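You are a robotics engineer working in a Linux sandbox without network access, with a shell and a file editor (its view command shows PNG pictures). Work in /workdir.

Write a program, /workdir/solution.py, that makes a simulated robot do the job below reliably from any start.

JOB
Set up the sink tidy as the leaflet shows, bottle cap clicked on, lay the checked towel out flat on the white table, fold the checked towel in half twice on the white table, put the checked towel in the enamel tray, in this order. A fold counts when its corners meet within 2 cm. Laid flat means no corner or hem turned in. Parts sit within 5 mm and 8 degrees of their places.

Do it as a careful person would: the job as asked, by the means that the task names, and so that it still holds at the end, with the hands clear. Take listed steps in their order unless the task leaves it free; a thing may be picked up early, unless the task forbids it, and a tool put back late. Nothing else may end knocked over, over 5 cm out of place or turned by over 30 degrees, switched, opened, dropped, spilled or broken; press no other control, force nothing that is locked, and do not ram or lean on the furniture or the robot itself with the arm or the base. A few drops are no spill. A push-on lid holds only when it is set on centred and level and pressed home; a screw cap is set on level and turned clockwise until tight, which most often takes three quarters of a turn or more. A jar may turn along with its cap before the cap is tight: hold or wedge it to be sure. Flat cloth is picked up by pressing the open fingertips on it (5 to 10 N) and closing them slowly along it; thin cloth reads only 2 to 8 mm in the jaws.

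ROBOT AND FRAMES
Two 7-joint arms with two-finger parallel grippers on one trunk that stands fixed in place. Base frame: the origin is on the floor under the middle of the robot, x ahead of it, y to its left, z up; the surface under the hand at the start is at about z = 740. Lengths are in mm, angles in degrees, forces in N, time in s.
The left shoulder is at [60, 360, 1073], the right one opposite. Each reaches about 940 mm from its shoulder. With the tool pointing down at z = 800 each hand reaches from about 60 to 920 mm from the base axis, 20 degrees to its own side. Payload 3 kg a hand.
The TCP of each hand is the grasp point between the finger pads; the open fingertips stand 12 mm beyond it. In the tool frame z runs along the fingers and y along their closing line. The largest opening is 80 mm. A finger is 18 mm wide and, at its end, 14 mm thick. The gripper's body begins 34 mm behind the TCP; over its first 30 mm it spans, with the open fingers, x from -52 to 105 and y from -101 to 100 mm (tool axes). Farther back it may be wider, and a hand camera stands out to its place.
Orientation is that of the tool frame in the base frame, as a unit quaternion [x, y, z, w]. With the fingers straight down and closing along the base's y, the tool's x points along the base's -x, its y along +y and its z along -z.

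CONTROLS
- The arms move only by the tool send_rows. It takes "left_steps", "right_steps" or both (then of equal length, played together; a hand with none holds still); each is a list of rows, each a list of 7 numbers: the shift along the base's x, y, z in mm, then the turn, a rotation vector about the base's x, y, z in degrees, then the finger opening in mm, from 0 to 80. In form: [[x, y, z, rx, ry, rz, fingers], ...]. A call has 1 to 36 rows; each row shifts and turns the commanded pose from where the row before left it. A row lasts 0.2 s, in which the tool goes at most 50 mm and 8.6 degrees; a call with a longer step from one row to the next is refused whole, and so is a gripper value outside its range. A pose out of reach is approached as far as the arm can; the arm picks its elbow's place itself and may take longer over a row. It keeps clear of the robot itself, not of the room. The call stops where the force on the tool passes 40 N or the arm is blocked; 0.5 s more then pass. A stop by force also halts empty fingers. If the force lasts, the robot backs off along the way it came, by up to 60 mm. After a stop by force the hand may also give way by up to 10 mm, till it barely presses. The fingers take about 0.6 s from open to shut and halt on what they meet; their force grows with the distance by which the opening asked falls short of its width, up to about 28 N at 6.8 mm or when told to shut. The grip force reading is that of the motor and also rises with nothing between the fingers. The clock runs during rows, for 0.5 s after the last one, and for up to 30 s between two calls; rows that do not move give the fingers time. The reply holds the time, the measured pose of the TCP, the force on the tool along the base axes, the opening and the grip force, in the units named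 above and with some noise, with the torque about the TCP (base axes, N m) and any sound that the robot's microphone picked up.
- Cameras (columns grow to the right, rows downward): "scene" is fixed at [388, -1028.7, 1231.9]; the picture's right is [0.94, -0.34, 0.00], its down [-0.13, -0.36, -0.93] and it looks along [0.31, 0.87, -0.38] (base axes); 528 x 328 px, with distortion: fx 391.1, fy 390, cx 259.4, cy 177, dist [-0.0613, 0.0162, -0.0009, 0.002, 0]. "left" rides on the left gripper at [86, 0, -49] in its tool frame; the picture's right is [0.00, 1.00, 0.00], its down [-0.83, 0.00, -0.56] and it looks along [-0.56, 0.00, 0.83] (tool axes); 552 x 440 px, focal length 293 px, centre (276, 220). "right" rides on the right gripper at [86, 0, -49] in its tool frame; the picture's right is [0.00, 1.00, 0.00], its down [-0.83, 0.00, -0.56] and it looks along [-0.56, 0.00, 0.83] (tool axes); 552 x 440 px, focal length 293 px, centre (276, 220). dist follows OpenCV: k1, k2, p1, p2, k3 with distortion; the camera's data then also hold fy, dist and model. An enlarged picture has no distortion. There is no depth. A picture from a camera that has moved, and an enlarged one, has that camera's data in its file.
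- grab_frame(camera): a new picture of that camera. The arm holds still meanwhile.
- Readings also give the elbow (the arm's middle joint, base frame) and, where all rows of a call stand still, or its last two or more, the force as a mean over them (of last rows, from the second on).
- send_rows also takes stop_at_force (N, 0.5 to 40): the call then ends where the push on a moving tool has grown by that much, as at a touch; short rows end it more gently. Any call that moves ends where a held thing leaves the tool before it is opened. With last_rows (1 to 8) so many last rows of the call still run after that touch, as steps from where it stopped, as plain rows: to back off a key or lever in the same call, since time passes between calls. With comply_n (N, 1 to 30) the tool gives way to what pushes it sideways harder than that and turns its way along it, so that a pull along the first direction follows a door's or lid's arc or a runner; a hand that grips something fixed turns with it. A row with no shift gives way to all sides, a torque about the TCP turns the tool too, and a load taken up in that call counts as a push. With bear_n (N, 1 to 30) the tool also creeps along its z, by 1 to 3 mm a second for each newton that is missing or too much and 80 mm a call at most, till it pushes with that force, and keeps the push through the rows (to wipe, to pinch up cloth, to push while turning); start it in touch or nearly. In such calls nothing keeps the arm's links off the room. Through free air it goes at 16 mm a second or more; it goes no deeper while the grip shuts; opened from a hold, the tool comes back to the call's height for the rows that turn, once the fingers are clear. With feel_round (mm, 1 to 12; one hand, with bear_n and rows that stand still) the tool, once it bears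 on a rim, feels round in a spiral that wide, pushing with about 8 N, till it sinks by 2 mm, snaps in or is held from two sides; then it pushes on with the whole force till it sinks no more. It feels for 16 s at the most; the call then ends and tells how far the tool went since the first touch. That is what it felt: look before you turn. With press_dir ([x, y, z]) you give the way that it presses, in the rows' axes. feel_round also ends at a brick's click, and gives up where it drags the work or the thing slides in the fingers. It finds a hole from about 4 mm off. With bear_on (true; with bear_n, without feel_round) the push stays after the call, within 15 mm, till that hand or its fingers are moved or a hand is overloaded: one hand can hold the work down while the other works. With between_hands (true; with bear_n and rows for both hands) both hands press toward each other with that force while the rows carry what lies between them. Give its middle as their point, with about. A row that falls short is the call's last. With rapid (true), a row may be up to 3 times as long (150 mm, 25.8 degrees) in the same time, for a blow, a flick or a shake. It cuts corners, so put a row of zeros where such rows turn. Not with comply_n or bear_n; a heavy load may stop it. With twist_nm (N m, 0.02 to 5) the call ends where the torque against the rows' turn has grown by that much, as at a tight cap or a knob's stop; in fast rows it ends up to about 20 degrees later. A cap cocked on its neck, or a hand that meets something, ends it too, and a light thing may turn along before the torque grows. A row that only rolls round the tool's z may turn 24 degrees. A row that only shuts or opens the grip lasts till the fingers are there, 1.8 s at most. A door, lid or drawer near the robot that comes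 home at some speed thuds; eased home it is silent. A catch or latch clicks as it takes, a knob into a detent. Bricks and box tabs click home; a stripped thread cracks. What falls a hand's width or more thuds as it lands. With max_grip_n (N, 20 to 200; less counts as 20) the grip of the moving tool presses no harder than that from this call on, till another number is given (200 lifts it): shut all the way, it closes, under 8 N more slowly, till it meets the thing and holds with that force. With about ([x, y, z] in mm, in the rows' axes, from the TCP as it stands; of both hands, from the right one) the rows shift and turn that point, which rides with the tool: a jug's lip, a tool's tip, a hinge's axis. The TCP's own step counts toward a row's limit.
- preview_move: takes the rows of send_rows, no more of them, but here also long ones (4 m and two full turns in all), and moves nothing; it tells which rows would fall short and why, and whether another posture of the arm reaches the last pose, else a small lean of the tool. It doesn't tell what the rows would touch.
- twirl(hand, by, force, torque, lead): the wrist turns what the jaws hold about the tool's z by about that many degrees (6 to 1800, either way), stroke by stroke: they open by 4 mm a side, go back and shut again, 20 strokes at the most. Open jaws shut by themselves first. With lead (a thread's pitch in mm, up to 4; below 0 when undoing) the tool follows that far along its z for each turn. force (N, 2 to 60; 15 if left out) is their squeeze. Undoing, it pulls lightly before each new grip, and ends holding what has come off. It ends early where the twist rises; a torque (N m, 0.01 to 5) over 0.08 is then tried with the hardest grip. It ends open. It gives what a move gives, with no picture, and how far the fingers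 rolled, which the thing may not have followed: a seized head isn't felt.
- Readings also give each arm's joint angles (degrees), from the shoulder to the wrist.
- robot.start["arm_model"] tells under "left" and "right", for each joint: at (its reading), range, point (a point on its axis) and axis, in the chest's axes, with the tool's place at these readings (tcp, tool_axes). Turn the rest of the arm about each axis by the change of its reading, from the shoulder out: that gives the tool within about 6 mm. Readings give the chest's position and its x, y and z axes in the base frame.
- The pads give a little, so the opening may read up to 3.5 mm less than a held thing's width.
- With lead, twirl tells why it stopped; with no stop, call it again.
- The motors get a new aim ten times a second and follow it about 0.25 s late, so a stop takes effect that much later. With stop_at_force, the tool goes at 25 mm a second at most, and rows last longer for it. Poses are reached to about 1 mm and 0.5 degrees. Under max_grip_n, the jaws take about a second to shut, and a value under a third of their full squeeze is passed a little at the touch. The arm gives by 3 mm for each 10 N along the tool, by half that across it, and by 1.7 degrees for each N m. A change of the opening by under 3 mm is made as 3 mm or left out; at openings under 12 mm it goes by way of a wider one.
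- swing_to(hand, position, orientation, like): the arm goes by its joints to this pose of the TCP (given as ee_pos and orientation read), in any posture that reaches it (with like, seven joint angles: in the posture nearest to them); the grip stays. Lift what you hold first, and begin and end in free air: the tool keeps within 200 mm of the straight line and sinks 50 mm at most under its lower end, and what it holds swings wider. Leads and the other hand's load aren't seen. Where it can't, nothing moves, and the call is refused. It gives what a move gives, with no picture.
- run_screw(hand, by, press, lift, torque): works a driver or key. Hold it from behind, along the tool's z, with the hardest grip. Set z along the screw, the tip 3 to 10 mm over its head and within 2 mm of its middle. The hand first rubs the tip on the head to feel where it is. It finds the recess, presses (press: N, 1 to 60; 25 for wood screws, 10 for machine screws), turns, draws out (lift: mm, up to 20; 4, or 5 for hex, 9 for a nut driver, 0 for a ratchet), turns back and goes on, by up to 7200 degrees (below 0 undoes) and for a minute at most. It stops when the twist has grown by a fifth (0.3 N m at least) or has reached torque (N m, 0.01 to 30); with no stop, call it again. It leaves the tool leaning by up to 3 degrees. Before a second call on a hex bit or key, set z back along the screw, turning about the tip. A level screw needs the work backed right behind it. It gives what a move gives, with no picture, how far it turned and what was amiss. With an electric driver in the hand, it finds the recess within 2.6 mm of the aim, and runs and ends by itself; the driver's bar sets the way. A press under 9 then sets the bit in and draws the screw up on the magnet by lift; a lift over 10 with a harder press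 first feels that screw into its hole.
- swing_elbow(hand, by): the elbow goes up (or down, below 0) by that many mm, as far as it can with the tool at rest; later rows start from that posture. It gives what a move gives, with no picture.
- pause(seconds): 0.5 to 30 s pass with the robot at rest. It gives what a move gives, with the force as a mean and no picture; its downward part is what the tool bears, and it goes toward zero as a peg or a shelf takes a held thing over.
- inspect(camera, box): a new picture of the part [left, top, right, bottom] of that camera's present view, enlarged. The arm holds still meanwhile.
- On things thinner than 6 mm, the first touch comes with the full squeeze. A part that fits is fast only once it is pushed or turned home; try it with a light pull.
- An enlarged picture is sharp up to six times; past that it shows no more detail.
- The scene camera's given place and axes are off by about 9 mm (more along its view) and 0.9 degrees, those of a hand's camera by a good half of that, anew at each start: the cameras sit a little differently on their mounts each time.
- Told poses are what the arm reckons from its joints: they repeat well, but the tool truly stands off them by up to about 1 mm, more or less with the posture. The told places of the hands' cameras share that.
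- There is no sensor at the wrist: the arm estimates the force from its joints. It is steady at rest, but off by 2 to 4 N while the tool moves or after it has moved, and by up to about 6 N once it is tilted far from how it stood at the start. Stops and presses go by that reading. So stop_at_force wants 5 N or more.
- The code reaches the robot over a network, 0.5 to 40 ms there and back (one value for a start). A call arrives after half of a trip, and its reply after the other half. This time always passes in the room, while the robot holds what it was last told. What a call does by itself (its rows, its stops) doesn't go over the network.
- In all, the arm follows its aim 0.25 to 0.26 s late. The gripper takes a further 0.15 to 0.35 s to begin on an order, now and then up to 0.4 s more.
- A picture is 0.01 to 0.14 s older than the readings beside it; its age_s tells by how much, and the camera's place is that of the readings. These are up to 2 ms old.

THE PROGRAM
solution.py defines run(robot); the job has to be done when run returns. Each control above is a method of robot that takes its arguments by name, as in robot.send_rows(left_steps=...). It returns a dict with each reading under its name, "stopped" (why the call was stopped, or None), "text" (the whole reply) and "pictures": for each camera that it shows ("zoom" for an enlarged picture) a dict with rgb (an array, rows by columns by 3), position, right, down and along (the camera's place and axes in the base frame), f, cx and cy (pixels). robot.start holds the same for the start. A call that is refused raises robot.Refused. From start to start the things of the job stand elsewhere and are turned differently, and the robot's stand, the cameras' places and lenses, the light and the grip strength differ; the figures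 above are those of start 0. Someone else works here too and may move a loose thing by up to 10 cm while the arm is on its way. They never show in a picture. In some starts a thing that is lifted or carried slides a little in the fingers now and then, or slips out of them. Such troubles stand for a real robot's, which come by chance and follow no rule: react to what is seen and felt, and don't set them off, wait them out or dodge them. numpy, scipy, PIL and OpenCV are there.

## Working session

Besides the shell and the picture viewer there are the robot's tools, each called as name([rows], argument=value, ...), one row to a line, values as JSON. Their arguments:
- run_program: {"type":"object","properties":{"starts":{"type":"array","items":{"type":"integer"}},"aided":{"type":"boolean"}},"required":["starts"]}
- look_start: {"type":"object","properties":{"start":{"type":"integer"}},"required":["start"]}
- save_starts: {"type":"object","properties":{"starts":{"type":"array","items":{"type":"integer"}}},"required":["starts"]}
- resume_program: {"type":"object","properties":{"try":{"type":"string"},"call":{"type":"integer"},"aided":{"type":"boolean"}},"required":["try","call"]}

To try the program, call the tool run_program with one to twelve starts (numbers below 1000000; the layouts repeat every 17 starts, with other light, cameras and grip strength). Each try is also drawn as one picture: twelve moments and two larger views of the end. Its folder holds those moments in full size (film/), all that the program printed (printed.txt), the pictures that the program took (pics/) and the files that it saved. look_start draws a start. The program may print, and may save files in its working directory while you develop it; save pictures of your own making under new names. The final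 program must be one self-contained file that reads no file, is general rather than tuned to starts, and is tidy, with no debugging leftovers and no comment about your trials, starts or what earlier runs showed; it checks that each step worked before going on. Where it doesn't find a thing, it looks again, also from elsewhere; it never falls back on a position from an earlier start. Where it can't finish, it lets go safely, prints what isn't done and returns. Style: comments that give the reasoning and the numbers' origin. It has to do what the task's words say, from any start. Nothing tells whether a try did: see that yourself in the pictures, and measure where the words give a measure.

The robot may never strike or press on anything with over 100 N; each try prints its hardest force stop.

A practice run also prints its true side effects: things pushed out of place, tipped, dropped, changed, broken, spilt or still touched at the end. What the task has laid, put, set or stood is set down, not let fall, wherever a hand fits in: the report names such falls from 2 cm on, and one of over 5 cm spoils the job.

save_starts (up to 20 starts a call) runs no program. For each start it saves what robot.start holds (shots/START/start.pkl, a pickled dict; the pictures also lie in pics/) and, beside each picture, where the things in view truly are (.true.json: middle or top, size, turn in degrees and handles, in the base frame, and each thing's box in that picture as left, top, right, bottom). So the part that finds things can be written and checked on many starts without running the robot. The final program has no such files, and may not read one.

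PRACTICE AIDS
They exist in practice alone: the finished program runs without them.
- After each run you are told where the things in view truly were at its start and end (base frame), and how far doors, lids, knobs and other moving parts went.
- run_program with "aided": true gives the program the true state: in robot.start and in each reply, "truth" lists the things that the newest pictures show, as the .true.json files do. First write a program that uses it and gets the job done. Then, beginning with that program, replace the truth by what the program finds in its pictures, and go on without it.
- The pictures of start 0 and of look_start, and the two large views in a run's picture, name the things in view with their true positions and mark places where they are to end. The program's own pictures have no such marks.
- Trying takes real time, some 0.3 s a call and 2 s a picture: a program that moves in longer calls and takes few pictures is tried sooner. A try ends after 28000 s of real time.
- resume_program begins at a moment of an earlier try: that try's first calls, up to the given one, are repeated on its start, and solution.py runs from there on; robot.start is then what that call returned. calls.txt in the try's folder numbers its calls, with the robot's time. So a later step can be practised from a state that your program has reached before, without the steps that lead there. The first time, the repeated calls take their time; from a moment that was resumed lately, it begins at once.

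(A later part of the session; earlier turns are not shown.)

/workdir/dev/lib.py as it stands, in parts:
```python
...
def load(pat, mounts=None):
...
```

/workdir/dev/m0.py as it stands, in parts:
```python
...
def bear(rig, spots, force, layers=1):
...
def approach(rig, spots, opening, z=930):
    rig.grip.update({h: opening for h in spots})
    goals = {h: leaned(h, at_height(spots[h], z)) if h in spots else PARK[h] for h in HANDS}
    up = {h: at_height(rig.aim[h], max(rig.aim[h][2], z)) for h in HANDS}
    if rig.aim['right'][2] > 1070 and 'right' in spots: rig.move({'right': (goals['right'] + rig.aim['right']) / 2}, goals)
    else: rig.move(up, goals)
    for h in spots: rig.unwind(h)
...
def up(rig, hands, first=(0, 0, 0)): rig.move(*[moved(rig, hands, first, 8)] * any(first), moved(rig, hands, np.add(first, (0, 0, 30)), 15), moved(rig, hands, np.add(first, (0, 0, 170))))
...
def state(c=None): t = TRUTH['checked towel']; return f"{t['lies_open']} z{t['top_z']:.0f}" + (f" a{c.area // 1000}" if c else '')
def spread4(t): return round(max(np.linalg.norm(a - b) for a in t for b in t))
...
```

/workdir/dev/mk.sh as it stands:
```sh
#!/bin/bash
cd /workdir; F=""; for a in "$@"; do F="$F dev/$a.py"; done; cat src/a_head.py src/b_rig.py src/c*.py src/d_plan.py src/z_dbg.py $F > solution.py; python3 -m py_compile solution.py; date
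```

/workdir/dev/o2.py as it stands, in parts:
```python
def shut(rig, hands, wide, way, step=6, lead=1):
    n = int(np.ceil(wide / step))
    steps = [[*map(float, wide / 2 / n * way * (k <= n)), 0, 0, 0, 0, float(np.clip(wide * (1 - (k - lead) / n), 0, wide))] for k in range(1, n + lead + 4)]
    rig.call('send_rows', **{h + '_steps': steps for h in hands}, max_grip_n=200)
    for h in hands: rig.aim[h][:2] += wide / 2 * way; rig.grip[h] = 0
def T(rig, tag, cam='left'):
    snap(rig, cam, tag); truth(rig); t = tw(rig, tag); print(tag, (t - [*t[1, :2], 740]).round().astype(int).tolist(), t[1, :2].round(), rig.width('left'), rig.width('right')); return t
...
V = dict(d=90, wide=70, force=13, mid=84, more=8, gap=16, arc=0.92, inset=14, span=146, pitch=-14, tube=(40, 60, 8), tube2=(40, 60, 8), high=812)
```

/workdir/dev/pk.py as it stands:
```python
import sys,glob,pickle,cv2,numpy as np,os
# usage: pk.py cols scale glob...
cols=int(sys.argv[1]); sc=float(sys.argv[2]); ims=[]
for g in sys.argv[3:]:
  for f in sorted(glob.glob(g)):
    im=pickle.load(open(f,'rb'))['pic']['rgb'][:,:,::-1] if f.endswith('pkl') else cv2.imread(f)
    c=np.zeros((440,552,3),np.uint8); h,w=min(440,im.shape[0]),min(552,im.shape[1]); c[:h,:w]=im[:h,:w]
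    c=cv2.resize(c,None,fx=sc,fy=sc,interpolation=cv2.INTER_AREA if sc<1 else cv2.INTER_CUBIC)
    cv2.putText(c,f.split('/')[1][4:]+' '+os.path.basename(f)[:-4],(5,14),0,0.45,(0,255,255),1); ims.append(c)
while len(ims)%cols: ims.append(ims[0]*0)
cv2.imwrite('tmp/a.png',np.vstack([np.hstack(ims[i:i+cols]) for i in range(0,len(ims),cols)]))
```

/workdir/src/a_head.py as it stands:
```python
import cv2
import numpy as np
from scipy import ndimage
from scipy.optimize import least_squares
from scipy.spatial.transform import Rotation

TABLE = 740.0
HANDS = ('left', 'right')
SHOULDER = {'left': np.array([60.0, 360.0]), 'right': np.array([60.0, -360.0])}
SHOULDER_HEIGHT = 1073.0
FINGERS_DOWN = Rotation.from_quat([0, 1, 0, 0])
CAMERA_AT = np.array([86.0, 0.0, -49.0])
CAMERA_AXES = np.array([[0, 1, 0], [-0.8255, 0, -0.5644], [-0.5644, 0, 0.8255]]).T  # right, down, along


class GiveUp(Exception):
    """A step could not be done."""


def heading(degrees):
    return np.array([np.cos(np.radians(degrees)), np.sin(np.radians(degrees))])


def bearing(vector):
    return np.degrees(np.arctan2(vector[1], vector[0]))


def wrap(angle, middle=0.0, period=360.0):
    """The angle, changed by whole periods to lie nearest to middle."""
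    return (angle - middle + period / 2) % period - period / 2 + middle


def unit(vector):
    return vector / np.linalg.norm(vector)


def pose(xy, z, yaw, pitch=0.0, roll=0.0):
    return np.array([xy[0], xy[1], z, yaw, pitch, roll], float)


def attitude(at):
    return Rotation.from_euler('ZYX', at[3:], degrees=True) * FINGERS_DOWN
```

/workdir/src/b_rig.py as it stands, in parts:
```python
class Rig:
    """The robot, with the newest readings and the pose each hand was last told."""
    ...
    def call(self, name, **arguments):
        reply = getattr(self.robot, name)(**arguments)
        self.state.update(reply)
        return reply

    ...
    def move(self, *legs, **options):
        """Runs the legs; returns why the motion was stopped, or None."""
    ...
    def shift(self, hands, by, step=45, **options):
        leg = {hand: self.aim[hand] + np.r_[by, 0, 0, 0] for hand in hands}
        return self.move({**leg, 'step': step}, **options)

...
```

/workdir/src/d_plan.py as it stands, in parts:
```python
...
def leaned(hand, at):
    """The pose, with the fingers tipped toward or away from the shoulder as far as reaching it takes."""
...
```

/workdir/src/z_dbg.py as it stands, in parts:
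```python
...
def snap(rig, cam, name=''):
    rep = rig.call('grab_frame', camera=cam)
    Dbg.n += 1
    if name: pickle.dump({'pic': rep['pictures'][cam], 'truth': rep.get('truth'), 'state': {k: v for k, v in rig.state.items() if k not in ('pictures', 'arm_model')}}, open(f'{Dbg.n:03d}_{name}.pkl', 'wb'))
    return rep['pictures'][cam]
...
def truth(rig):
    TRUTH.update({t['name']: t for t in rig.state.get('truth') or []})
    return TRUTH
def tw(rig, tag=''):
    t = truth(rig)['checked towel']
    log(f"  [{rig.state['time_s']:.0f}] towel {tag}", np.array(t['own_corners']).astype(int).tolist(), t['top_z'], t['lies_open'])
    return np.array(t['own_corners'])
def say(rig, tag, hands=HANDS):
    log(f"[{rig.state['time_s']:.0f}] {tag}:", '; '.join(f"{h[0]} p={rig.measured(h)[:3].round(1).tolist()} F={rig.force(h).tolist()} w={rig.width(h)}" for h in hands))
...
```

resume_program(try="032_start7", call=109, aided=true)

```text
start 7: the program ran to its end; ended at 274 s after 32 calls; force stops 0; side effects: none; picture: runs/043_start7/film.png
truly, at the start (base frame, mm): sink tidy middle [502.0, -379.0, 756.0], turned -31.0 degrees; dish sponge middle [674.0, -426.0, 769.0], turned 11.0 degrees; brush cup middle [532.0, -203.0, 773.0], turned -119.0 degrees; pot brush middle [433.0, -514.0, 790.0], turned 130.0 degrees; soap bottle middle [699.0, -209.0, 797.0], turned -104.0 degrees; bottle cap middle [743.0, -335.0, 753.0], turned -171.0 degrees; checked towel middle [579.0, 33.0, 753.0], its own corners [[400.0, -35.0, 741.0], [715.0, -116.0, 741.0], [758.0, 95.0, 746.0], [443.0, 183.0, 741.0]], 39% lying open; white table top [725.0, 20.0, 740.0], turned 90.0 degrees; towel tray top [568.0, 336.0, 744.0], turned -77.0 degrees; enamel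 tray middle [568.0, 336.0, 754.0], turned -77.0 degrees
truly, at the end (base frame, mm): sink tidy middle [502.0, -379.0, 756.0], turned -31.0 degrees; dish sponge middle [674.0, -426.0, 769.0], turned 11.0 degrees; brush cup middle [532.0, -203.0, 773.0], turned -119.0 degrees; pot brush middle [433.0, -514.0, 790.0], turned 130.0 degrees; soap bottle middle [699.0, -209.0, 797.0], turned -104.0 degrees; bottle cap middle [743.0, -335.0, 753.0], turned -171.0 degrees; checked towel middle [505.0, 62.0, 746.0], its own corners [[417.0, -25.0, 742.0], [417.0, -12.0, 741.0], [429.0, -89.0, 743.0], [457.0, -38.0, 741.0]], 27% lying open; white table top [725.0, 20.0, 740.0], turned 90.0 degrees
shut [[3, -5, 3], [0, 0, 1], [8, 482, 1], [7, 470, 3]] [421. -88.] 8.4 79.9
placed [[3, -5, 3], [0, 0, 1], [50, 124, 7], [37, 136, 6]] [421. -88.] 7.8 79.9
carried [[3, -5, 3], [0, 0, 1], [42, 125, 8], [24, 129, 7]] [421. -88.] 50.5 79.9
tube [[3, -5, 3], [0, 0, 1], [35, 120, 6], [18, 120, 7]] [420. -88.] 7.0 7.8
hang [[-3, -8, 32], [0, 0, 33], [12, -39, 11], [27, -14, 1]] [422. -51.] 6.2 3.0
laid [[0, -14, 3], [0, 0, 1], [11, -78, 2], [40, -28, 1]] [417. -11.] 6.2 3.0
fold2 [[0, -13, 2], [0, 0, 1], [12, -77, 3], [40, -26, 1]] [417. -12.] 30.2 30.0
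FOLD2 78 0.27 z770
```

```bash
cd /workdir; grep -v towel runs/043_start7/log.txt | cut -c1-200; python3 dev/pk.py 4 0.8 'runs/043_start7/*.pkl'
```

```text
   bear 4 [[5.9], [12.0]] [749.1]
   bear 6 [[5.5, 7.3], [8.1, 7.3]] [753.0, 755.7]
```

View /workdir/tmp/a.png

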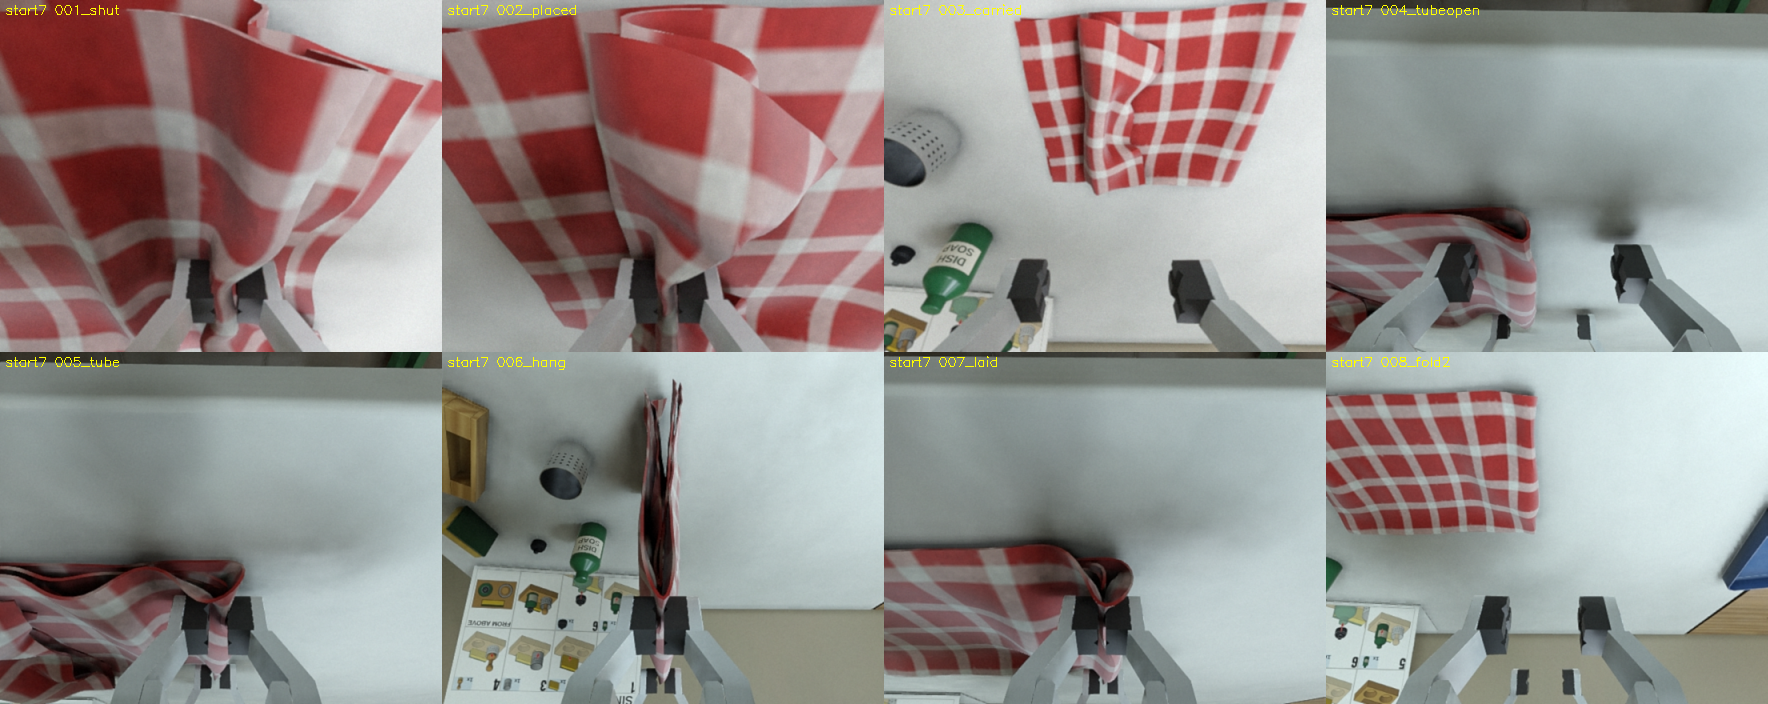

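```bash
cd /workdir; cat > dev/o3.py <<'EOF'
def carry(rig, t, V):
    t = t[:, :2].astype(float); d, wide = V['d'], V['wide']; h = 'left'
    r, l = (t[0] + t[1]) / 2, (t[2] + t[3]) / 2; v = unit(l - r); u = np.array([v[1], -v[0]]); a = bearing(u); L = (l - r) @ v
    at = lambda s, z, step: {h: leaned(h, pose(r + V['mid'] * u + s * v, z, a)), 'step': step}
    G = {h: at(L - d + wide / 2, 752, 0)[h]}
    approach(rig, G, wide, 880); bear(rig, G, V['force'], 2)
    shut(rig, [h], wide, -v); T(rig, 'shut')
    R = (L - 2 * d + V['more']) / 2
    rig.move(*[at(L - d - R + R * np.cos(k), 752 + V['gap'] * k / np.pi + V['arc'] * R * np.sin(k), 24) for k in np.linspace(0, np.pi, 25)[1:]]); T(rig, 'placed')
    unshut(rig, [h], 40, -v); T(rig, 'opened'); rig.shift([h], (*(-V['sweep'] * v), 0), 10); T(rig, 'swept'); rig.shift([h], (0, 0, 130)); T(rig, 'carried')
    return r, u, v
def unshut(rig, hands, wide, way, step=10, lead=1):
    n = int(np.ceil(wide / step))
    steps = [[*map(float, wide / 2 / n * way * (k > lead)), 0, 0, 0, 0, float(min(wide, 4 + wide * k / n))] for k in range(1, n + lead + 1)]
    rig.call('send_rows', **{h + '_steps': steps for h in hands})
    for h in hands: rig.aim[h][:2] += wide / 2 * way; rig.grip[h] = wide
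def stroke(rig, r, u, v, V):
    a = bearing(v); P = {'left': pose(r + V['mid'] * u + 238 * v, 752, a - 180, -15)}
    at = lambda s, z, step: {'right': pose(r + V['mid'] * u + s * v, z, a, -15), 'step': step}
    approach(rig, {**P, 'right': at(20, 752, 0)['right']}, 70, 860); bear(rig, P, 6, 6)
    for k in range(2):
        rig.move(at(100, 790, 30), at(100, V['low'], 12)); snap(rig, 'right', 'start'); rig.move(at(10, V['low'], 10)); T(rig, 'stroked', 'right'); say(rig, 'stroked')
        rig.move(at(5, 800, 15)); T(rig, 'lifted', 'right')
    up(rig, HANDS); t = T(rig, 'fold2', 'right'); print('FOLD2', spread4(t), state())
    return t
V.update(d=62, wide=50, gap=19, more=0, sweep=60, low=764, force=12)
EOF
cat > dev/o3r.py <<'EOF'
def run(robot):
    rig = Rig(robot); truth(rig); t = tw(rig)
    r, u, v = carry(rig, t, V)
    t = stroke(rig, r, u, v, V)
EOF
dev/mk.sh h0 m0 o2 o3 o3r
```

```text
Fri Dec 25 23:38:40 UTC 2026
```

resume_program(try="032_start7", call=109, aided=true)

```text
start 7: the program ran to its end; ended at 274 s after 43 calls; force stops 0; side effects: none; picture: runs/044_start7/film.png
truly, at the start (base frame, mm): sink tidy middle [502.0, -379.0, 756.0], turned -31.0 degrees; dish sponge middle [674.0, -426.0, 769.0], turned 11.0 degrees; brush cup middle [532.0, -203.0, 773.0], turned -119.0 degrees; pot brush middle [433.0, -514.0, 790.0], turned 130.0 degrees; soap bottle middle [699.0, -209.0, 797.0], turned -104.0 degrees; bottle cap middle [743.0, -335.0, 753.0], turned -171.0 degrees; checked towel middle [579.0, 33.0, 753.0], its own corners [[400.0, -35.0, 741.0], [715.0, -116.0, 741.0], [758.0, 95.0, 746.0], [443.0, 183.0, 741.0]], 39% lying open; white table top [725.0, 20.0, 740.0], turned 90.0 degrees; towel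 tray top [568.0, 336.0, 744.0], turned -77.0 degrees; enamel tray middle [568.0, 336.0, 754.0], turned -77.0 degrees
truly, at the end (base frame, mm): sink tidy middle [502.0, -379.0, 756.0], turned -31.0 degrees; dish sponge middle [674.0, -426.0, 769.0], turned 11.0 degrees; brush cup middle [539.0, -225.0, 773.0], turned -103.0 degrees; pot brush middle [433.0, -514.0, 790.0], turned 130.0 degrees; soap bottle middle [699.0, -209.0, 797.0], turned -104.0 degrees; bottle cap middle [743.0, -335.0, 753.0], turned -171.0 degrees; checked towel middle [506.0, 8.0, 744.0], its own corners [[423.0, -90.0, 744.0], [420.0, -85.0, 741.0], [437.0, -143.0, 743.0], [433.0, -148.0, 741.0]], 30% lying open; white table top [725.0, 20.0, 740.0], turned 90.0 degrees; towel tray top [569.0, 613.0, 744.0], turned -77.0 degrees
shut [[2, -5, 3], [0, 0, 1], [6, 490, 1], [3, 477, 4]] [421. -84.] 3.5 79.9
placed [[2, -5, 3], [0, 0, 1], [13, 88, 8], [8, 82, 17]] [421. -84.] 3.5 79.9
opened [[2, -5, 3], [0, 0, 1], [9, 76, 17], [6, 75, 18]] [421. -84.] 39.7 79.9
swept [[2, -5, 2], [0, 0, 1], [10, 37, 19], [7, 21, 22]] [421. -84.] 39.7 79.9
carried [[2, -5, 2], [0, 0, 1], [10, 37, 18], [7, 21, 22]] [421. -84.] 39.7 79.9
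stroked [[3, -5, 4], [0, 0, 1], [13, 1, 16], [17, -36, 34]] [420. -85.] 69.9 69.9
lifted [[3, -5, 4], [0, 0, 1], [12, 7, 18], [16, -29, 33]] [420. -85.] 69.9 69.9
stroked [[3, -5, 4], [0, 0, 1], [16, -6, 20], [13, -63, 2]] [420. -85.] 69.9 69.9
lifted [[3, -5, 4], [0, 0, 1], [17, -58, 3], [13, -63, 1]] [420. -85.] 69.9 69.9
fold2 [[3, -5, 4], [0, 0, 1], [17, -58, 3], [13, -63, 1]] [420. -85.] 69.9 69.9
FOLD2 64 0.3 z762
```

```bash
cd /workdir; grep -v towel runs/044_start7/log.txt | cut -c1-200; python3 dev/pk.py 4 0.8 'runs/044_start7/*.pkl'
```

```text
   bear 4 [[6.1], [11.1]] [749.4]
   bear 9 [[2.5], [6.2]] [752.2]
[264] stroked: l p=[504.4, 146.7, 754.0] F=[0.1, 0.4, 7.4] w=69.9; r p=[506.5, -81.5, 764.5] F=[-0.7, 0.1, 0.0] w=69.9
[270] stroked: l p=[504.4, 146.7, 754.0] F=[0.6, 0.3, 6.4] w=69.9; r p=[506.3, -82.4, 764.1] F=[-1.1, -0.8, 0.4] w=69.9
```

View /workdir/tmp/a.png

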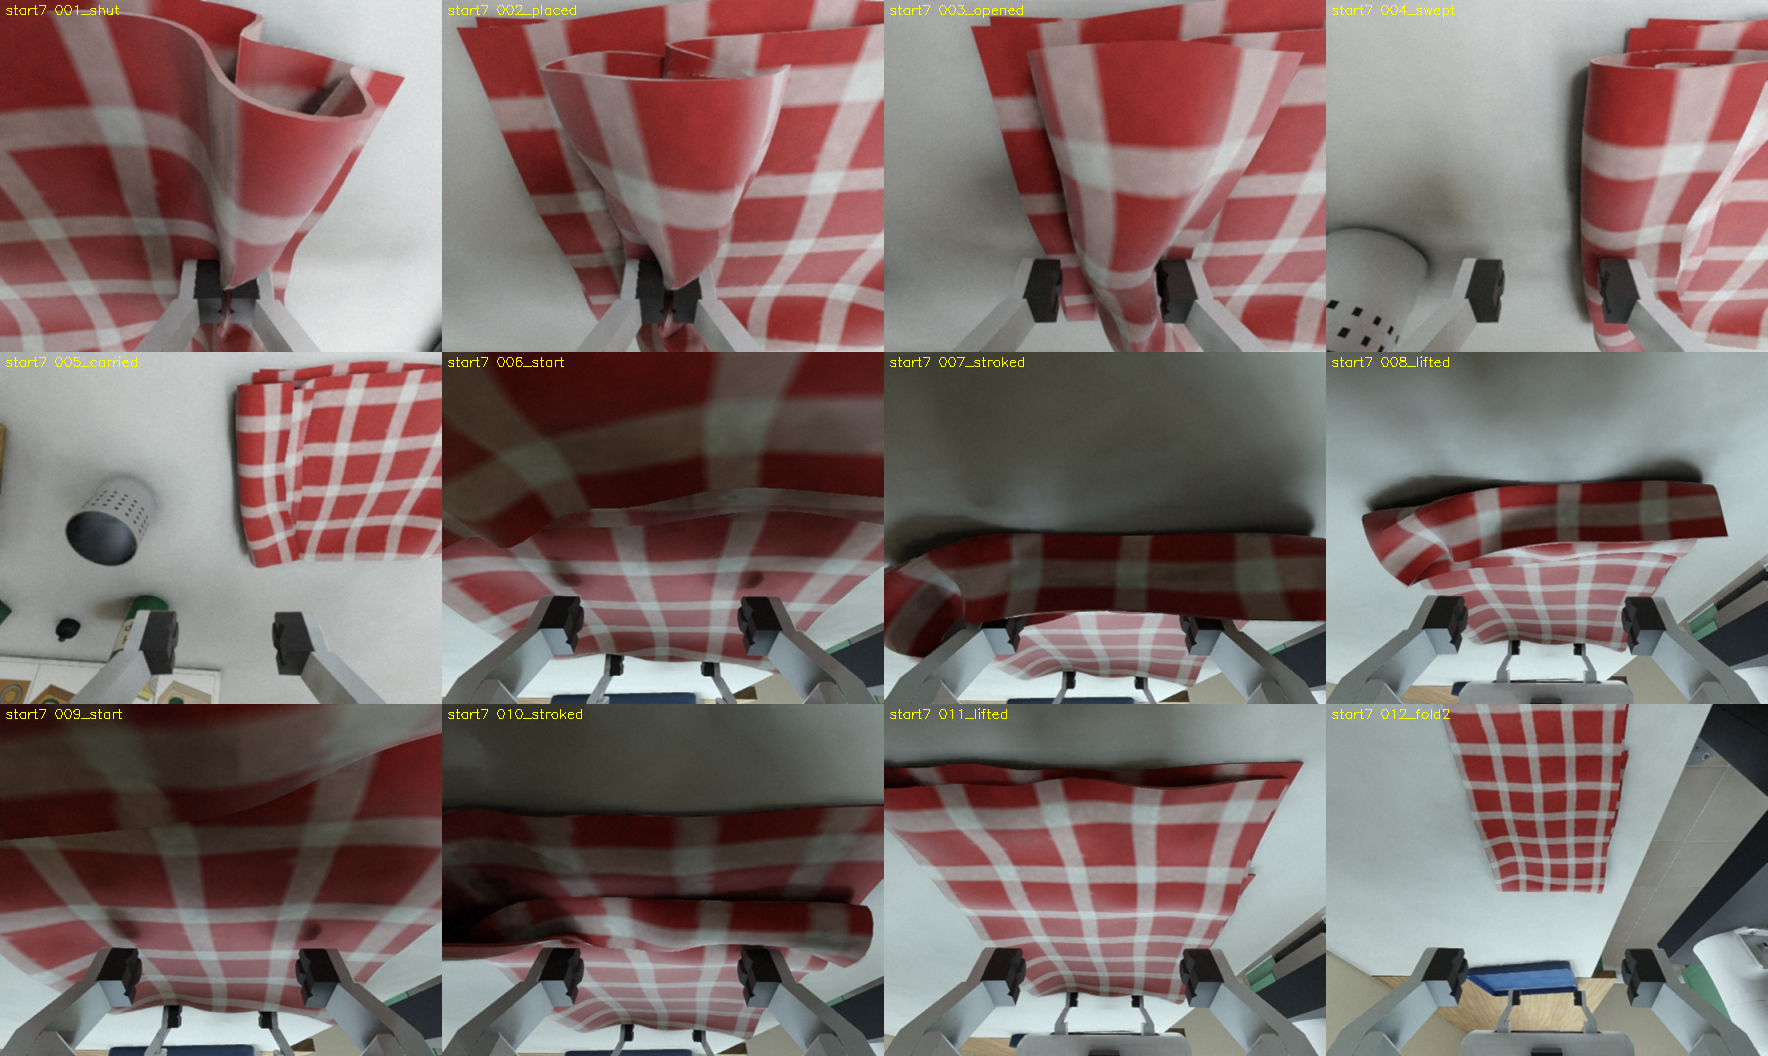

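```bash
cd /workdir; cat dev/lay2.py; python3 - <<'EOF'
import pickle, numpy as np
np.set_printoptions(suppress=True, linewidth=200)
L=pickle.load(open('tmp/layouts.pkl','rb'))
print(type(L))
for k,v in (L.items() if isinstance(L,dict) else enumerate(L)):
    print(k, v if not isinstance(v,dict) else {a:(np.round(b).astype(int).tolist()) for a,b in v.items()})
EOF
cat dev/lib.py; cat dev/clear.py
```

```text
exec(open('/workdir/dev/lib.py').read())
exec(open('/workdir/src/b_rig.py').read()); exec(open('/workdir/src/d_plan.py').read())
import json
SEAT = {'sponge': (0, 36, 6), 'cup': (-39, -16, 6), 'brush': (-39, -16, 10), 'bottle': (39, -16, 6), 'cap': (39, -16, 106)}
L={}
for run in sorted(glob.glob('runs/017_*')+glob.glob('runs/019_*')):
    s=int(run.split('start')[1])%17
    if s in L: continue
    T={}; tr={}
    for f in sorted(glob.glob(run+'/*.pkl'))[:12]:
        d=pickle.load(open(f,'rb'))
        for t in d['truth'] or []: tr.setdefault(t['name'],t)
    for k,n in NAMES.items():
        t=tr.get(n)
        if t:
            p=np.array([*t['centre'][:2],t['foot_top_z'][0],t['yaw'],0,0],float)
            if k=='leaflet': p[:2]-=96*heading(p[3]+90)
            T[k]=p
    L[s]=dict(T=T,F=tr['white table']['top'][0]-365,towel=np.array(tr['checked towel']['own_corners']),table=tr['white table']['top'])
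pickle.dump(L,open('tmp/layouts.pkl','wb'))
for s in sorted(L):
    T=L[s]['T']; F=L[s]['F']; t=T['tidy']; th={'tidy':t}
    for k,(x,y,z) in SEAT.items(): th[k]=np.r_[t[:2]+x*heading(t[3])+y*heading(t[3]+90),TABLE+z,t[3],0,0]
    if 'leaflet' in T: th['leaflet']=T['leaflet']
    def ymin(xs,yaw,pitch=0,z=765,op=60):
        return next(y for y in range(-400,300,5) if all(clearance(np.array([pose((x,yy),z,yaw,pitch) for x in xs for yy in (y,y+30,y+60,y+120,y+200)]),hand_points(op),th)>12))
    near=max(F+25,380); c=L[s]['towel']; u=unit(c[1,:2]-c[0,:2]); a=bearing(u); p=c[1,:2]-26*u+10*heading(a+90)
    left=max((t[:2]+i*78*heading(t[3])+j*55*heading(t[3]+90))[1] for i in (-1,1) for j in (-1,1))
    print(s,'F',int(F),'tidy',t[[0,1,3]].astype(int),'left',int(left),'leaf',T['leaflet'][:2].astype(int) if 'leaflet' in T else None,'tray',T['tray'][[0,1,3]].astype(int),
      'ymin spread',ymin(np.linspace(near+100,near+360,5),90),'fold1',ymin(np.linspace(F+150,F+220,3),90),'-90:',ymin(np.linspace(near+100,near+360,5),-90),
      'c1',c[1,:2].astype(int),'clear',int(clearance(pose(p,750,a+90),hand_points(40),th)[0]),'c2',c[2,:2].astype(int))
<class 'dict'>
import glob,pickle,os,sys,time
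for f in ['a_head']+[os.path.basename(g)[:-3] for g in sorted(glob.glob('/workdir/src/c*.py'))]:
    exec(compile(open(f'/workdir/src/{f}.py').read(),f,'exec'))
np.set_printoptions(precision=2,suppress=True,linewidth=170)
NAMES = {'tidy': 'sink tidy', 'sponge': 'dish sponge', 'cup': 'brush cup', 'brush': 'pot brush', 'bottle': 'soap bottle', 'cap': 'bottle cap', 'tray': 'enamel tray', 'leaflet': 'sink tidy leaflet'}
def load(pat, mounts=None):
    out=[]
    for f in sorted(glob.glob(pat)):
        d=pickle.load(open(f,'rb')); s=d['state']
        h=min(HANDS,key=lambda h:np.linalg.norm(np.subtract(s[h+'_ee_pos'],d['pic']['position'])))
        v=View(d['pic'],s[h+'_grip_width'],mounts[h] if mounts else np.zeros(6)); v.hand=h; v.file=f; v.state=s; v.T={}; v.truth={t['name']:t for t in d['truth'] or []}
        for k,n in NAMES.items():
            t=v.truth.get(n)
            if t:
                p=np.array([*t['centre'][:2],t['foot_top_z'][0],t['yaw'],0,0],float)
                if k=='leaflet': p[:2]-=96*heading(p[3]+90)
                v.T[k]=p
        out.append(v)
    return out
def draw(v,name,place,others={},zoom=3,size=130):
    e=edges_of(name,to_own(place,v.eye)); P=to_base(place,e[:,:3]); sh=v.shows(P,{**{o:(a,2.0) for o,a in others.items()},name:(place,-0.8)})
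    p=v.project(P); c=(p.min(0)+p.max(0))/2-size/2
    M=np.array([[zoom,0,-c[0]*zoom],[0,zoom,-c[1]*zoom]])
    im=cv2.warpAffine(np.ascontiguousarray((v.rgb*(0.6+0.4*v.free[...,None]))[:,:,::-1]).astype(np.uint8),M,(int(size*zoom),)*2,flags=cv2.INTER_CUBIC)
    for q,s in zip((p-c)*zoom,sh):
        if s: cv2.circle(im,tuple(np.round(q).astype(int)),1,(255,0,255),-1)
    return im
def show(ims,cols):
    ims=list(ims)
    while len(ims)%cols: ims.append(ims[0]*0)
    cv2.imwrite('/workdir/tmp/a.png',np.vstack([np.hstack(ims[i:i+cols]) for i in range(0,len(ims),cols)]))
def mounts_of(run):
    f=run+'/mounts.npy'
    if os.path.exists(f): return dict(zip(HANDS,np.load(f)))
    M={}
    for h,n in (('left','tray'),('right','tidy')):
        V=load(f'{run}/*_{n}_orbit.pkl'); M[h]=np.zeros(6)
        if not V: continue
        T={}; [T.update(v.T) for v in V]
        t0=time.process_time()
        p,q=fit(n,T[n]+[2,-2,0,1,0,0],V,{k:T[k] for k in T if k!=n},(0,1,3),(16,9,4,2.5,2,2),M[h])
        print(run,n,len(V),'err',(p-T[n])[[0,1,3]],'q',round(q,2),'mount',M[h],round(time.process_time()-t0,1))
    np.save(f,[M[h] for h in HANDS]); return M
import sys,pickle; sys.path.insert(0,'/workdir/dev')
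from layouts import *
def boxd(p,c,yaw,x0,x1,y):  # distance of point p from body box; tool x = -heading(yaw)
    a=np.radians(yaw); d=np.array(p[:2])-c[:2]; tx=-(d@[np.cos(a),np.sin(a)]); ty=d@[-np.sin(a),np.cos(a)]
    e=np.array([max(x0-tx,tx-x1),abs(ty)-y]); return np.linalg.norm(np.maximum(e,0))+min(e.max(),0)
for i in range(17):
    T=layout(i); s=pickle.load(open(f'/workdir/shots/{i}/start.pkl','rb'))
    P=lambda n:np.array(T[n]['centre'][:2]); a=T['sink tidy']['yaw']; R=np.array([[np.cos(np.radians(a)),-np.sin(np.radians(a))],[np.sin(np.radians(a)),np.cos(np.radians(a))]])
    seat=lambda x,y:P('sink tidy')+R@[x,y]
    tall=[(P('pot brush'),16),(P('soap bottle'),27)]
    cl=lambda c,yaw,obs:min(boxd(p,c,yaw,-52,105,101)-r for p,r in obs)
    sy=T['dish sponge']['yaw']
    sp=[(round(cl(P('dish sponge'),sy+k,tall)),round(cl(seat(0,36),a+k,tall))) for k in (0,180)]
    cup=max(cl(P('brush cup'),y,tall) for y in range(0,360,10)); cup2=max(cl(seat(-39,-16),a+90+k+y,tall) for y in range(-30,31,10) for k in (0,180))
    full=[(seat(-39,-16),27),(seat(39,-16),27),(seat(-30,36),15),(seat(30,36),15)]
    cap=max(cl(P('bottle cap'),y,full) for y in range(0,360,10))
    N=['dish sponge','brush cup','pot brush','soap bottle','bottle cap']
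    print(i,sp,round(cup),round(cup2),round(cap),'min gap',round(min(np.linalg.norm(P(x)-P(y)) for x in N for y in N if x<y)),'reach',round(max(np.linalg.norm(P(x)-(60,-360)) for x in N)),round(min(np.linalg.norm(P(x)-(60,-360)) for x in N)),np.round(s['right_ee_pos']),np.round(s['left_ee_pos']))AttributeError: 'dict' object has no attribute 'rint'

The above exception was the direct cause of the following exception:

Traceback (most recent call last):
  File "<stdin>", line 6, in <module>
TypeError: loop of ufunc does not support argument 0 of type dict which has no callable rint method
```

```bash
cd /workdir; for r in 032 034; do for d in runs/${r}_start*; do echo "$d: $(head -1 $d/printed.txt | cut -c1-420)"; done; done; python3 dev/pk.py 5 0.66 'runs/032_start*/*_pass.pkl' 'runs/032_start*/*_far.pkl'
```

```text
runs/032_start0: A pass 0.98 z758 a175 n139 [509, 339, 495, 341]; near 150 0.9 z750 a155 n126 [511, 312, 505, 316]; far 1.0 z747 a180 n140 [510, 353, 512, 350]; 
runs/032_start1: A near 80 3.2 pass 0.94 z761 a167 n132 [512, 342, 496, 309]; near 129 0.9 z747 a153 n125 [512, 312, 509, 311]; far 1.0 z745 a179 n140 [512, 354, 516, 353]; 
runs/032_start12: A pass 0.96 z774 a173 n138 [510, 348, 498, 321]; near 117 0.91 z749 a157 n126 [512, 307, 509, 329]; far 1.0 z744 a180 n140 [511, 355, 516, 353]; 
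runs/032_start13: B pass 0.96 z755 a168 n130 [516, 333, 507, 323]; Traceback (most recent call last):
runs/032_start15: C near 60 2.4 pass 0.84 z772 a148 n113 [515, 296, 453, 271]; near 143 0.92 z756 a155 n119 [514, 341, 480, 298]; far 1.0 z755 a179 n138 [513, 354, 485, 343]; near 94 0.93 z755 a159 n124 [513, 344, 482, 301]; far 1.0 z755 a179 n138 [514, 355, 486, 342]; pass 1.0 z755 a162 n126 [517, 349, 477, 338]; near 154 0.9 z755 a157 n123 [512, 315, 481, 313]; far 1.0 z755 a180 n138 [513, 352, 486, 339]; near 92 0.91 z755 a158 n124
runs/032_start4: B pass 0.96 z758 a171 n140 [511, 347, 500, 327]; near 127 0.92 z747 a157 n126 [513, 313, 503, 327]; far 1.0 z745 a180 n140 [512, 355, 514, 353]; 
runs/032_start6: C miss corner; GAVE UP stretch
runs/032_start7: C pass 0.97 z756 a160 n126 [518, 353, 484, 352]; near 156 0.91 z747 a154 n124 [514, 311, 508, 329]; far 1.0 z744 a179 n140 [513, 354, 516, 352]; 
runs/032_start9: B pass 0.96 z757 a171 n140 [515, 331, 506, 335]; Traceback (most recent call last):
runs/034_start0: flat 0.98 z749 a178 [507, 348, 505, 347] [ 19. -16.]; flat 0.98 z756 a176 [504, 294, 480, 347] [  3. -16.]; GAVE UP not flat
runs/034_start1: near 75 flat 0.94 z772 a167 [509, 311, 505, 349] [ 26. -14.]; miss corner; miss corner; miss corner; GAVE UP miss corner
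runs/034_start10: near 60 flat 1.0 z755 a178 [512, 348, 505, 347] [16. -8.]; miss corner; miss corner; miss corner; GAVE UP miss corner
runs/034_start12: flat 1.0 z749 a177 [511, 351, 509, 347] [31. -3.]; hang1 [1. 2. 0. 1.] 
runs/034_start13: GAVE UP stretch
runs/034_start15: near 20 miss corner; GAVE UP stretch
runs/034_start3: near 100 flat 1.0 z752 a176 [512, 343, 502, 347] [ 22. -14.]; miss corner; miss corner; miss corner; GAVE UP miss corner
runs/034_start4: GAVE UP stretch
runs/034_start6: flat 0.91 z769 a161 [438, 352, 475, 339] [ 22. -15.]; flat 0.89 z770 a160 [450, 347, 432, 343] [ 23. -22.]; GAVE UP not flat
runs/034_start7: GAVE UP stretch
runs/034_start8: near 25 flat 1.0 z748 a187 [511, 351, 508, 348] [23.  4.]; hang1 [15. 31.  0. 13.] 
runs/034_start9: miss corner; GAVE UP stretch
```

View /workdir/tmp/a.png

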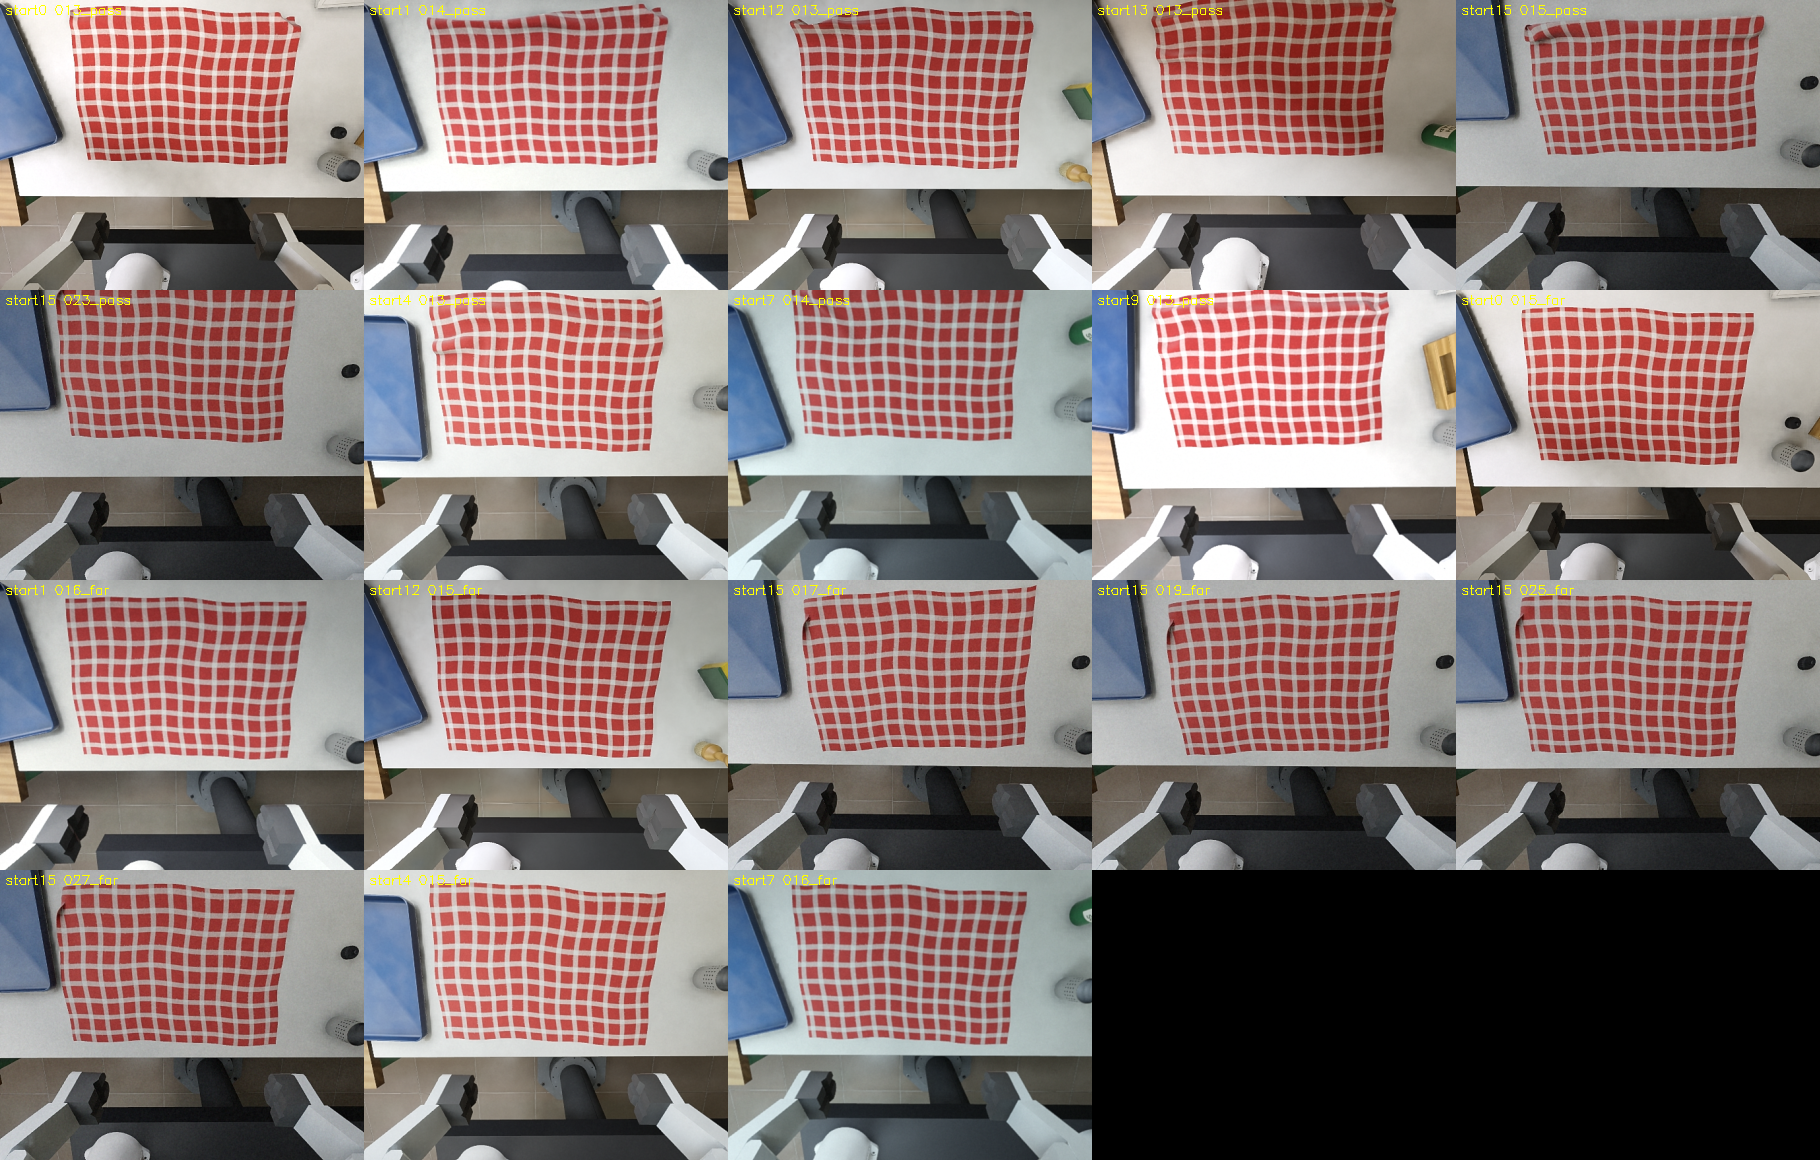

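```bash
cd /workdir; python3 dev/lay2.py | cut -c1-200; python3 - <<'EOF'
import pickle, numpy as np
L=pickle.load(open('tmp/layouts.pkl','rb'))
for k in sorted(L): print(k, L[k]['F'], L[k]['towel'][:,:2].astype(int).tolist(), 'table y', L[k]['table'][1], 'leaf yaw', L[k]['T'].get('leaflet',np.zeros(6))[3])
EOF
python3 dev/pk.py 4 0.8 'runs/034_start1[235]/*_pleated.pkl' 'runs/034_start1[235]/*_drawn.pkl' 'runs/034_start[47]/*_drawn.pkl' 'runs/034_start[08]/*_drawn.pkl'
```

```text
0 F 310 tidy [ 501 -283  154] left -199 leaf [ 769 -264] tray [580 492 -73] ymin spread 0 fold1 -105 -90: 20 c1 [729  38] clear 33 c2 [683 244]
1 F 410 tidy [ 646 -353  104] left -264 leaf [ 901 -205] tray [650 488 -78] ymin spread -165 fold1 -165 -90: -220 c1 [832  25] clear 0 c2 [812 240]
2 F 410 tidy [ 609 -203   89] left -124 leaf [ 860 -187] tray [747 500 -79] ymin spread 75 fold1 -20 -90: 90 c1 [771 -95] clear 20 c2 [839 110]
3 F 410 tidy [ 547 -189 -180] left -134 leaf [ 908 -302] tray [685 376 -90] ymin spread -25 fold1 -25 -90: -80 c1 [868 -70] clear -1 c2 [861 141]
4 F 410 tidy [ 568 -382  -89] left -303 leaf [ 917 -197] tray [621 330 -92] ymin spread -195 fold1 -200 -90: -260 c1 [791 -97] clear 70 c2 [768 119]
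5 F 310 tidy [ 578 -408 -125] left -312 leaf [ 773 -270] tray [567 452 -97] ymin spread -5 fold1 -250 -90: 10 c1 [702 -34] clear 10 c2 [747 177]
6 F 260 tidy [ 513 -355   58] left -259 leaf [ 746 -191] tray [478 461 -69] ymin spread 140 fold1 -175 -90: 95 c1 [667  41] clear 4 c2 [658 255]
7 F 360 tidy [ 502 -379  -31] left -291 leaf [ 852 -315] tray [568 336 -77] ymin spread -200 fold1 -195 -90: -260 c1 [ 715 -116] clear 92 c2 [758  95]
8 F 410 tidy [ 617 -421  -65] left -327 leaf [ 854 -210] tray [ 657  356 -101] ymin spread 55 fold1 -245 -90: 70 c1 [785 -46] clear -5 c2 [815 166]
9 F 310 tidy [ 607 -199   22] left -118 leaf [ 796 -334] tray [630 354 -98] ymin spread -20 fold1 -50 -90: -45 c1 [ 664 -111] clear -8 c2 [754  87]
10 F 460 tidy [ 581 -275   75] left -185 leaf [ 974 -184] tray [690 390 -78] ymin spread -95 fold1 -95 -90: -150 c1 [852 -75] clear 65 c2 [831 138]
11 F 360 tidy [ 556 -380  -90] left -302 leaf [ 804 -342] tray [669 431 -73] ymin spread -75 fold1 -195 -90: -60 c1 [805 -85] clear -1 c2 [780 127]
12 F 360 tidy [ 569 -488  111] left -395 leaf [ 820 -242] tray [602 428 -72] ymin spread -20 fold1 -300 -90: -15 c1 [748 -78] clear 13 c2 [820 126]
13 F 260 tidy [ 422 -391  -86] left -309 leaf [ 724 -252] tray [564 404 -69] ymin spread 0 fold1 -205 -90: 15 c1 [668 -71] clear 21 c2 [711 141]
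14 F 360 tidy [ 651 -427   88] left -347 leaf [ 876 -314] tray [629 381 -83] ymin spread -245 fold1 -265 -90: -295 c1 [823 -58] clear 39 c2 [753 145]
15 F 360 tidy [ 461 -420  -55] left -324 leaf [ 867 -165] tray [685 453 -88] ymin spread -245 fold1 -250 -90: -300 c1 [784  72] clear 27 c2 [708 272]
16 F 310 tidy [ 671 -328  -47] left -233 leaf [ 814 -220] tray [ 510  395 -101] ymin spread 40 fold1 -235 -90: 45 c1 [709  12] clear 45 c2 [646 216]
0 310.0 [[408, -19], [729, 38], [683, 244], [356, 197]] table y 70.0 leaf yaw -86.0
1 410.0 [[506, 11], [832, 25], [812, 240], [484, 232]] table y 70.0 leaf yaw -86.0
2 410.0 [[467, 23], [771, -95], [839, 110], [535, 234]] table y 70.0 leaf yaw -90.0
3 410.0 [[542, -70], [868, -70], [861, 141], [530, 152]] table y 20.0 leaf yaw -93.0
4 410.0 [[466, -114], [791, -97], [768, 119], [440, 108]] table y 20.0 leaf yaw -95.0
5 310.0 [[387, 52], [702, -34], [747, 177], [433, 268]] table y 70.0 leaf yaw -87.0
6 260.0 [[341, 42], [667, 41], [658, 255], [327, 261]] table y 70.0 leaf yaw -84.0
7 360.0 [[400, -35], [715, -116], [758, 95], [443, 183]] table y 20.0 leaf yaw -97.0
8 410.0 [[465, 13], [785, -46], [815, 166], [493, 235]] table y 20.0 leaf yaw -86.0
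9 310.0 [[374, 39], [664, -111], [754, 87], [465, 242]] table y 20.0 leaf yaw -80.0
10 460.0 [[527, -92], [852, -75], [831, 138], [501, 128]] table y 20.0 leaf yaw -93.0
11 360.0 [[480, -111], [805, -85], [780, 127], [449, 109]] table y 20.0 leaf yaw -83.0
12 360.0 [[447, 47], [748, -78], [820, 126], [520, 257]] table y 20.0 leaf yaw -93.0
13 260.0 [[353, 10], [668, -71], [711, 141], [395, 227]] table y 70.0 leaf yaw -98.0
14 360.0 [[511, -150], [823, -58], [753, 145], [435, 59]] table y -30.0 leaf yaw -90.0
15 360.0 [[475, -31], [784, 72], [708, 272], [391, 177]] table y 70.0 leaf yaw -86.0
16 310.0 [[394, -72], [709, 12], [646, 216], [323, 137]] table y 70.0 leaf yaw -90.0
```

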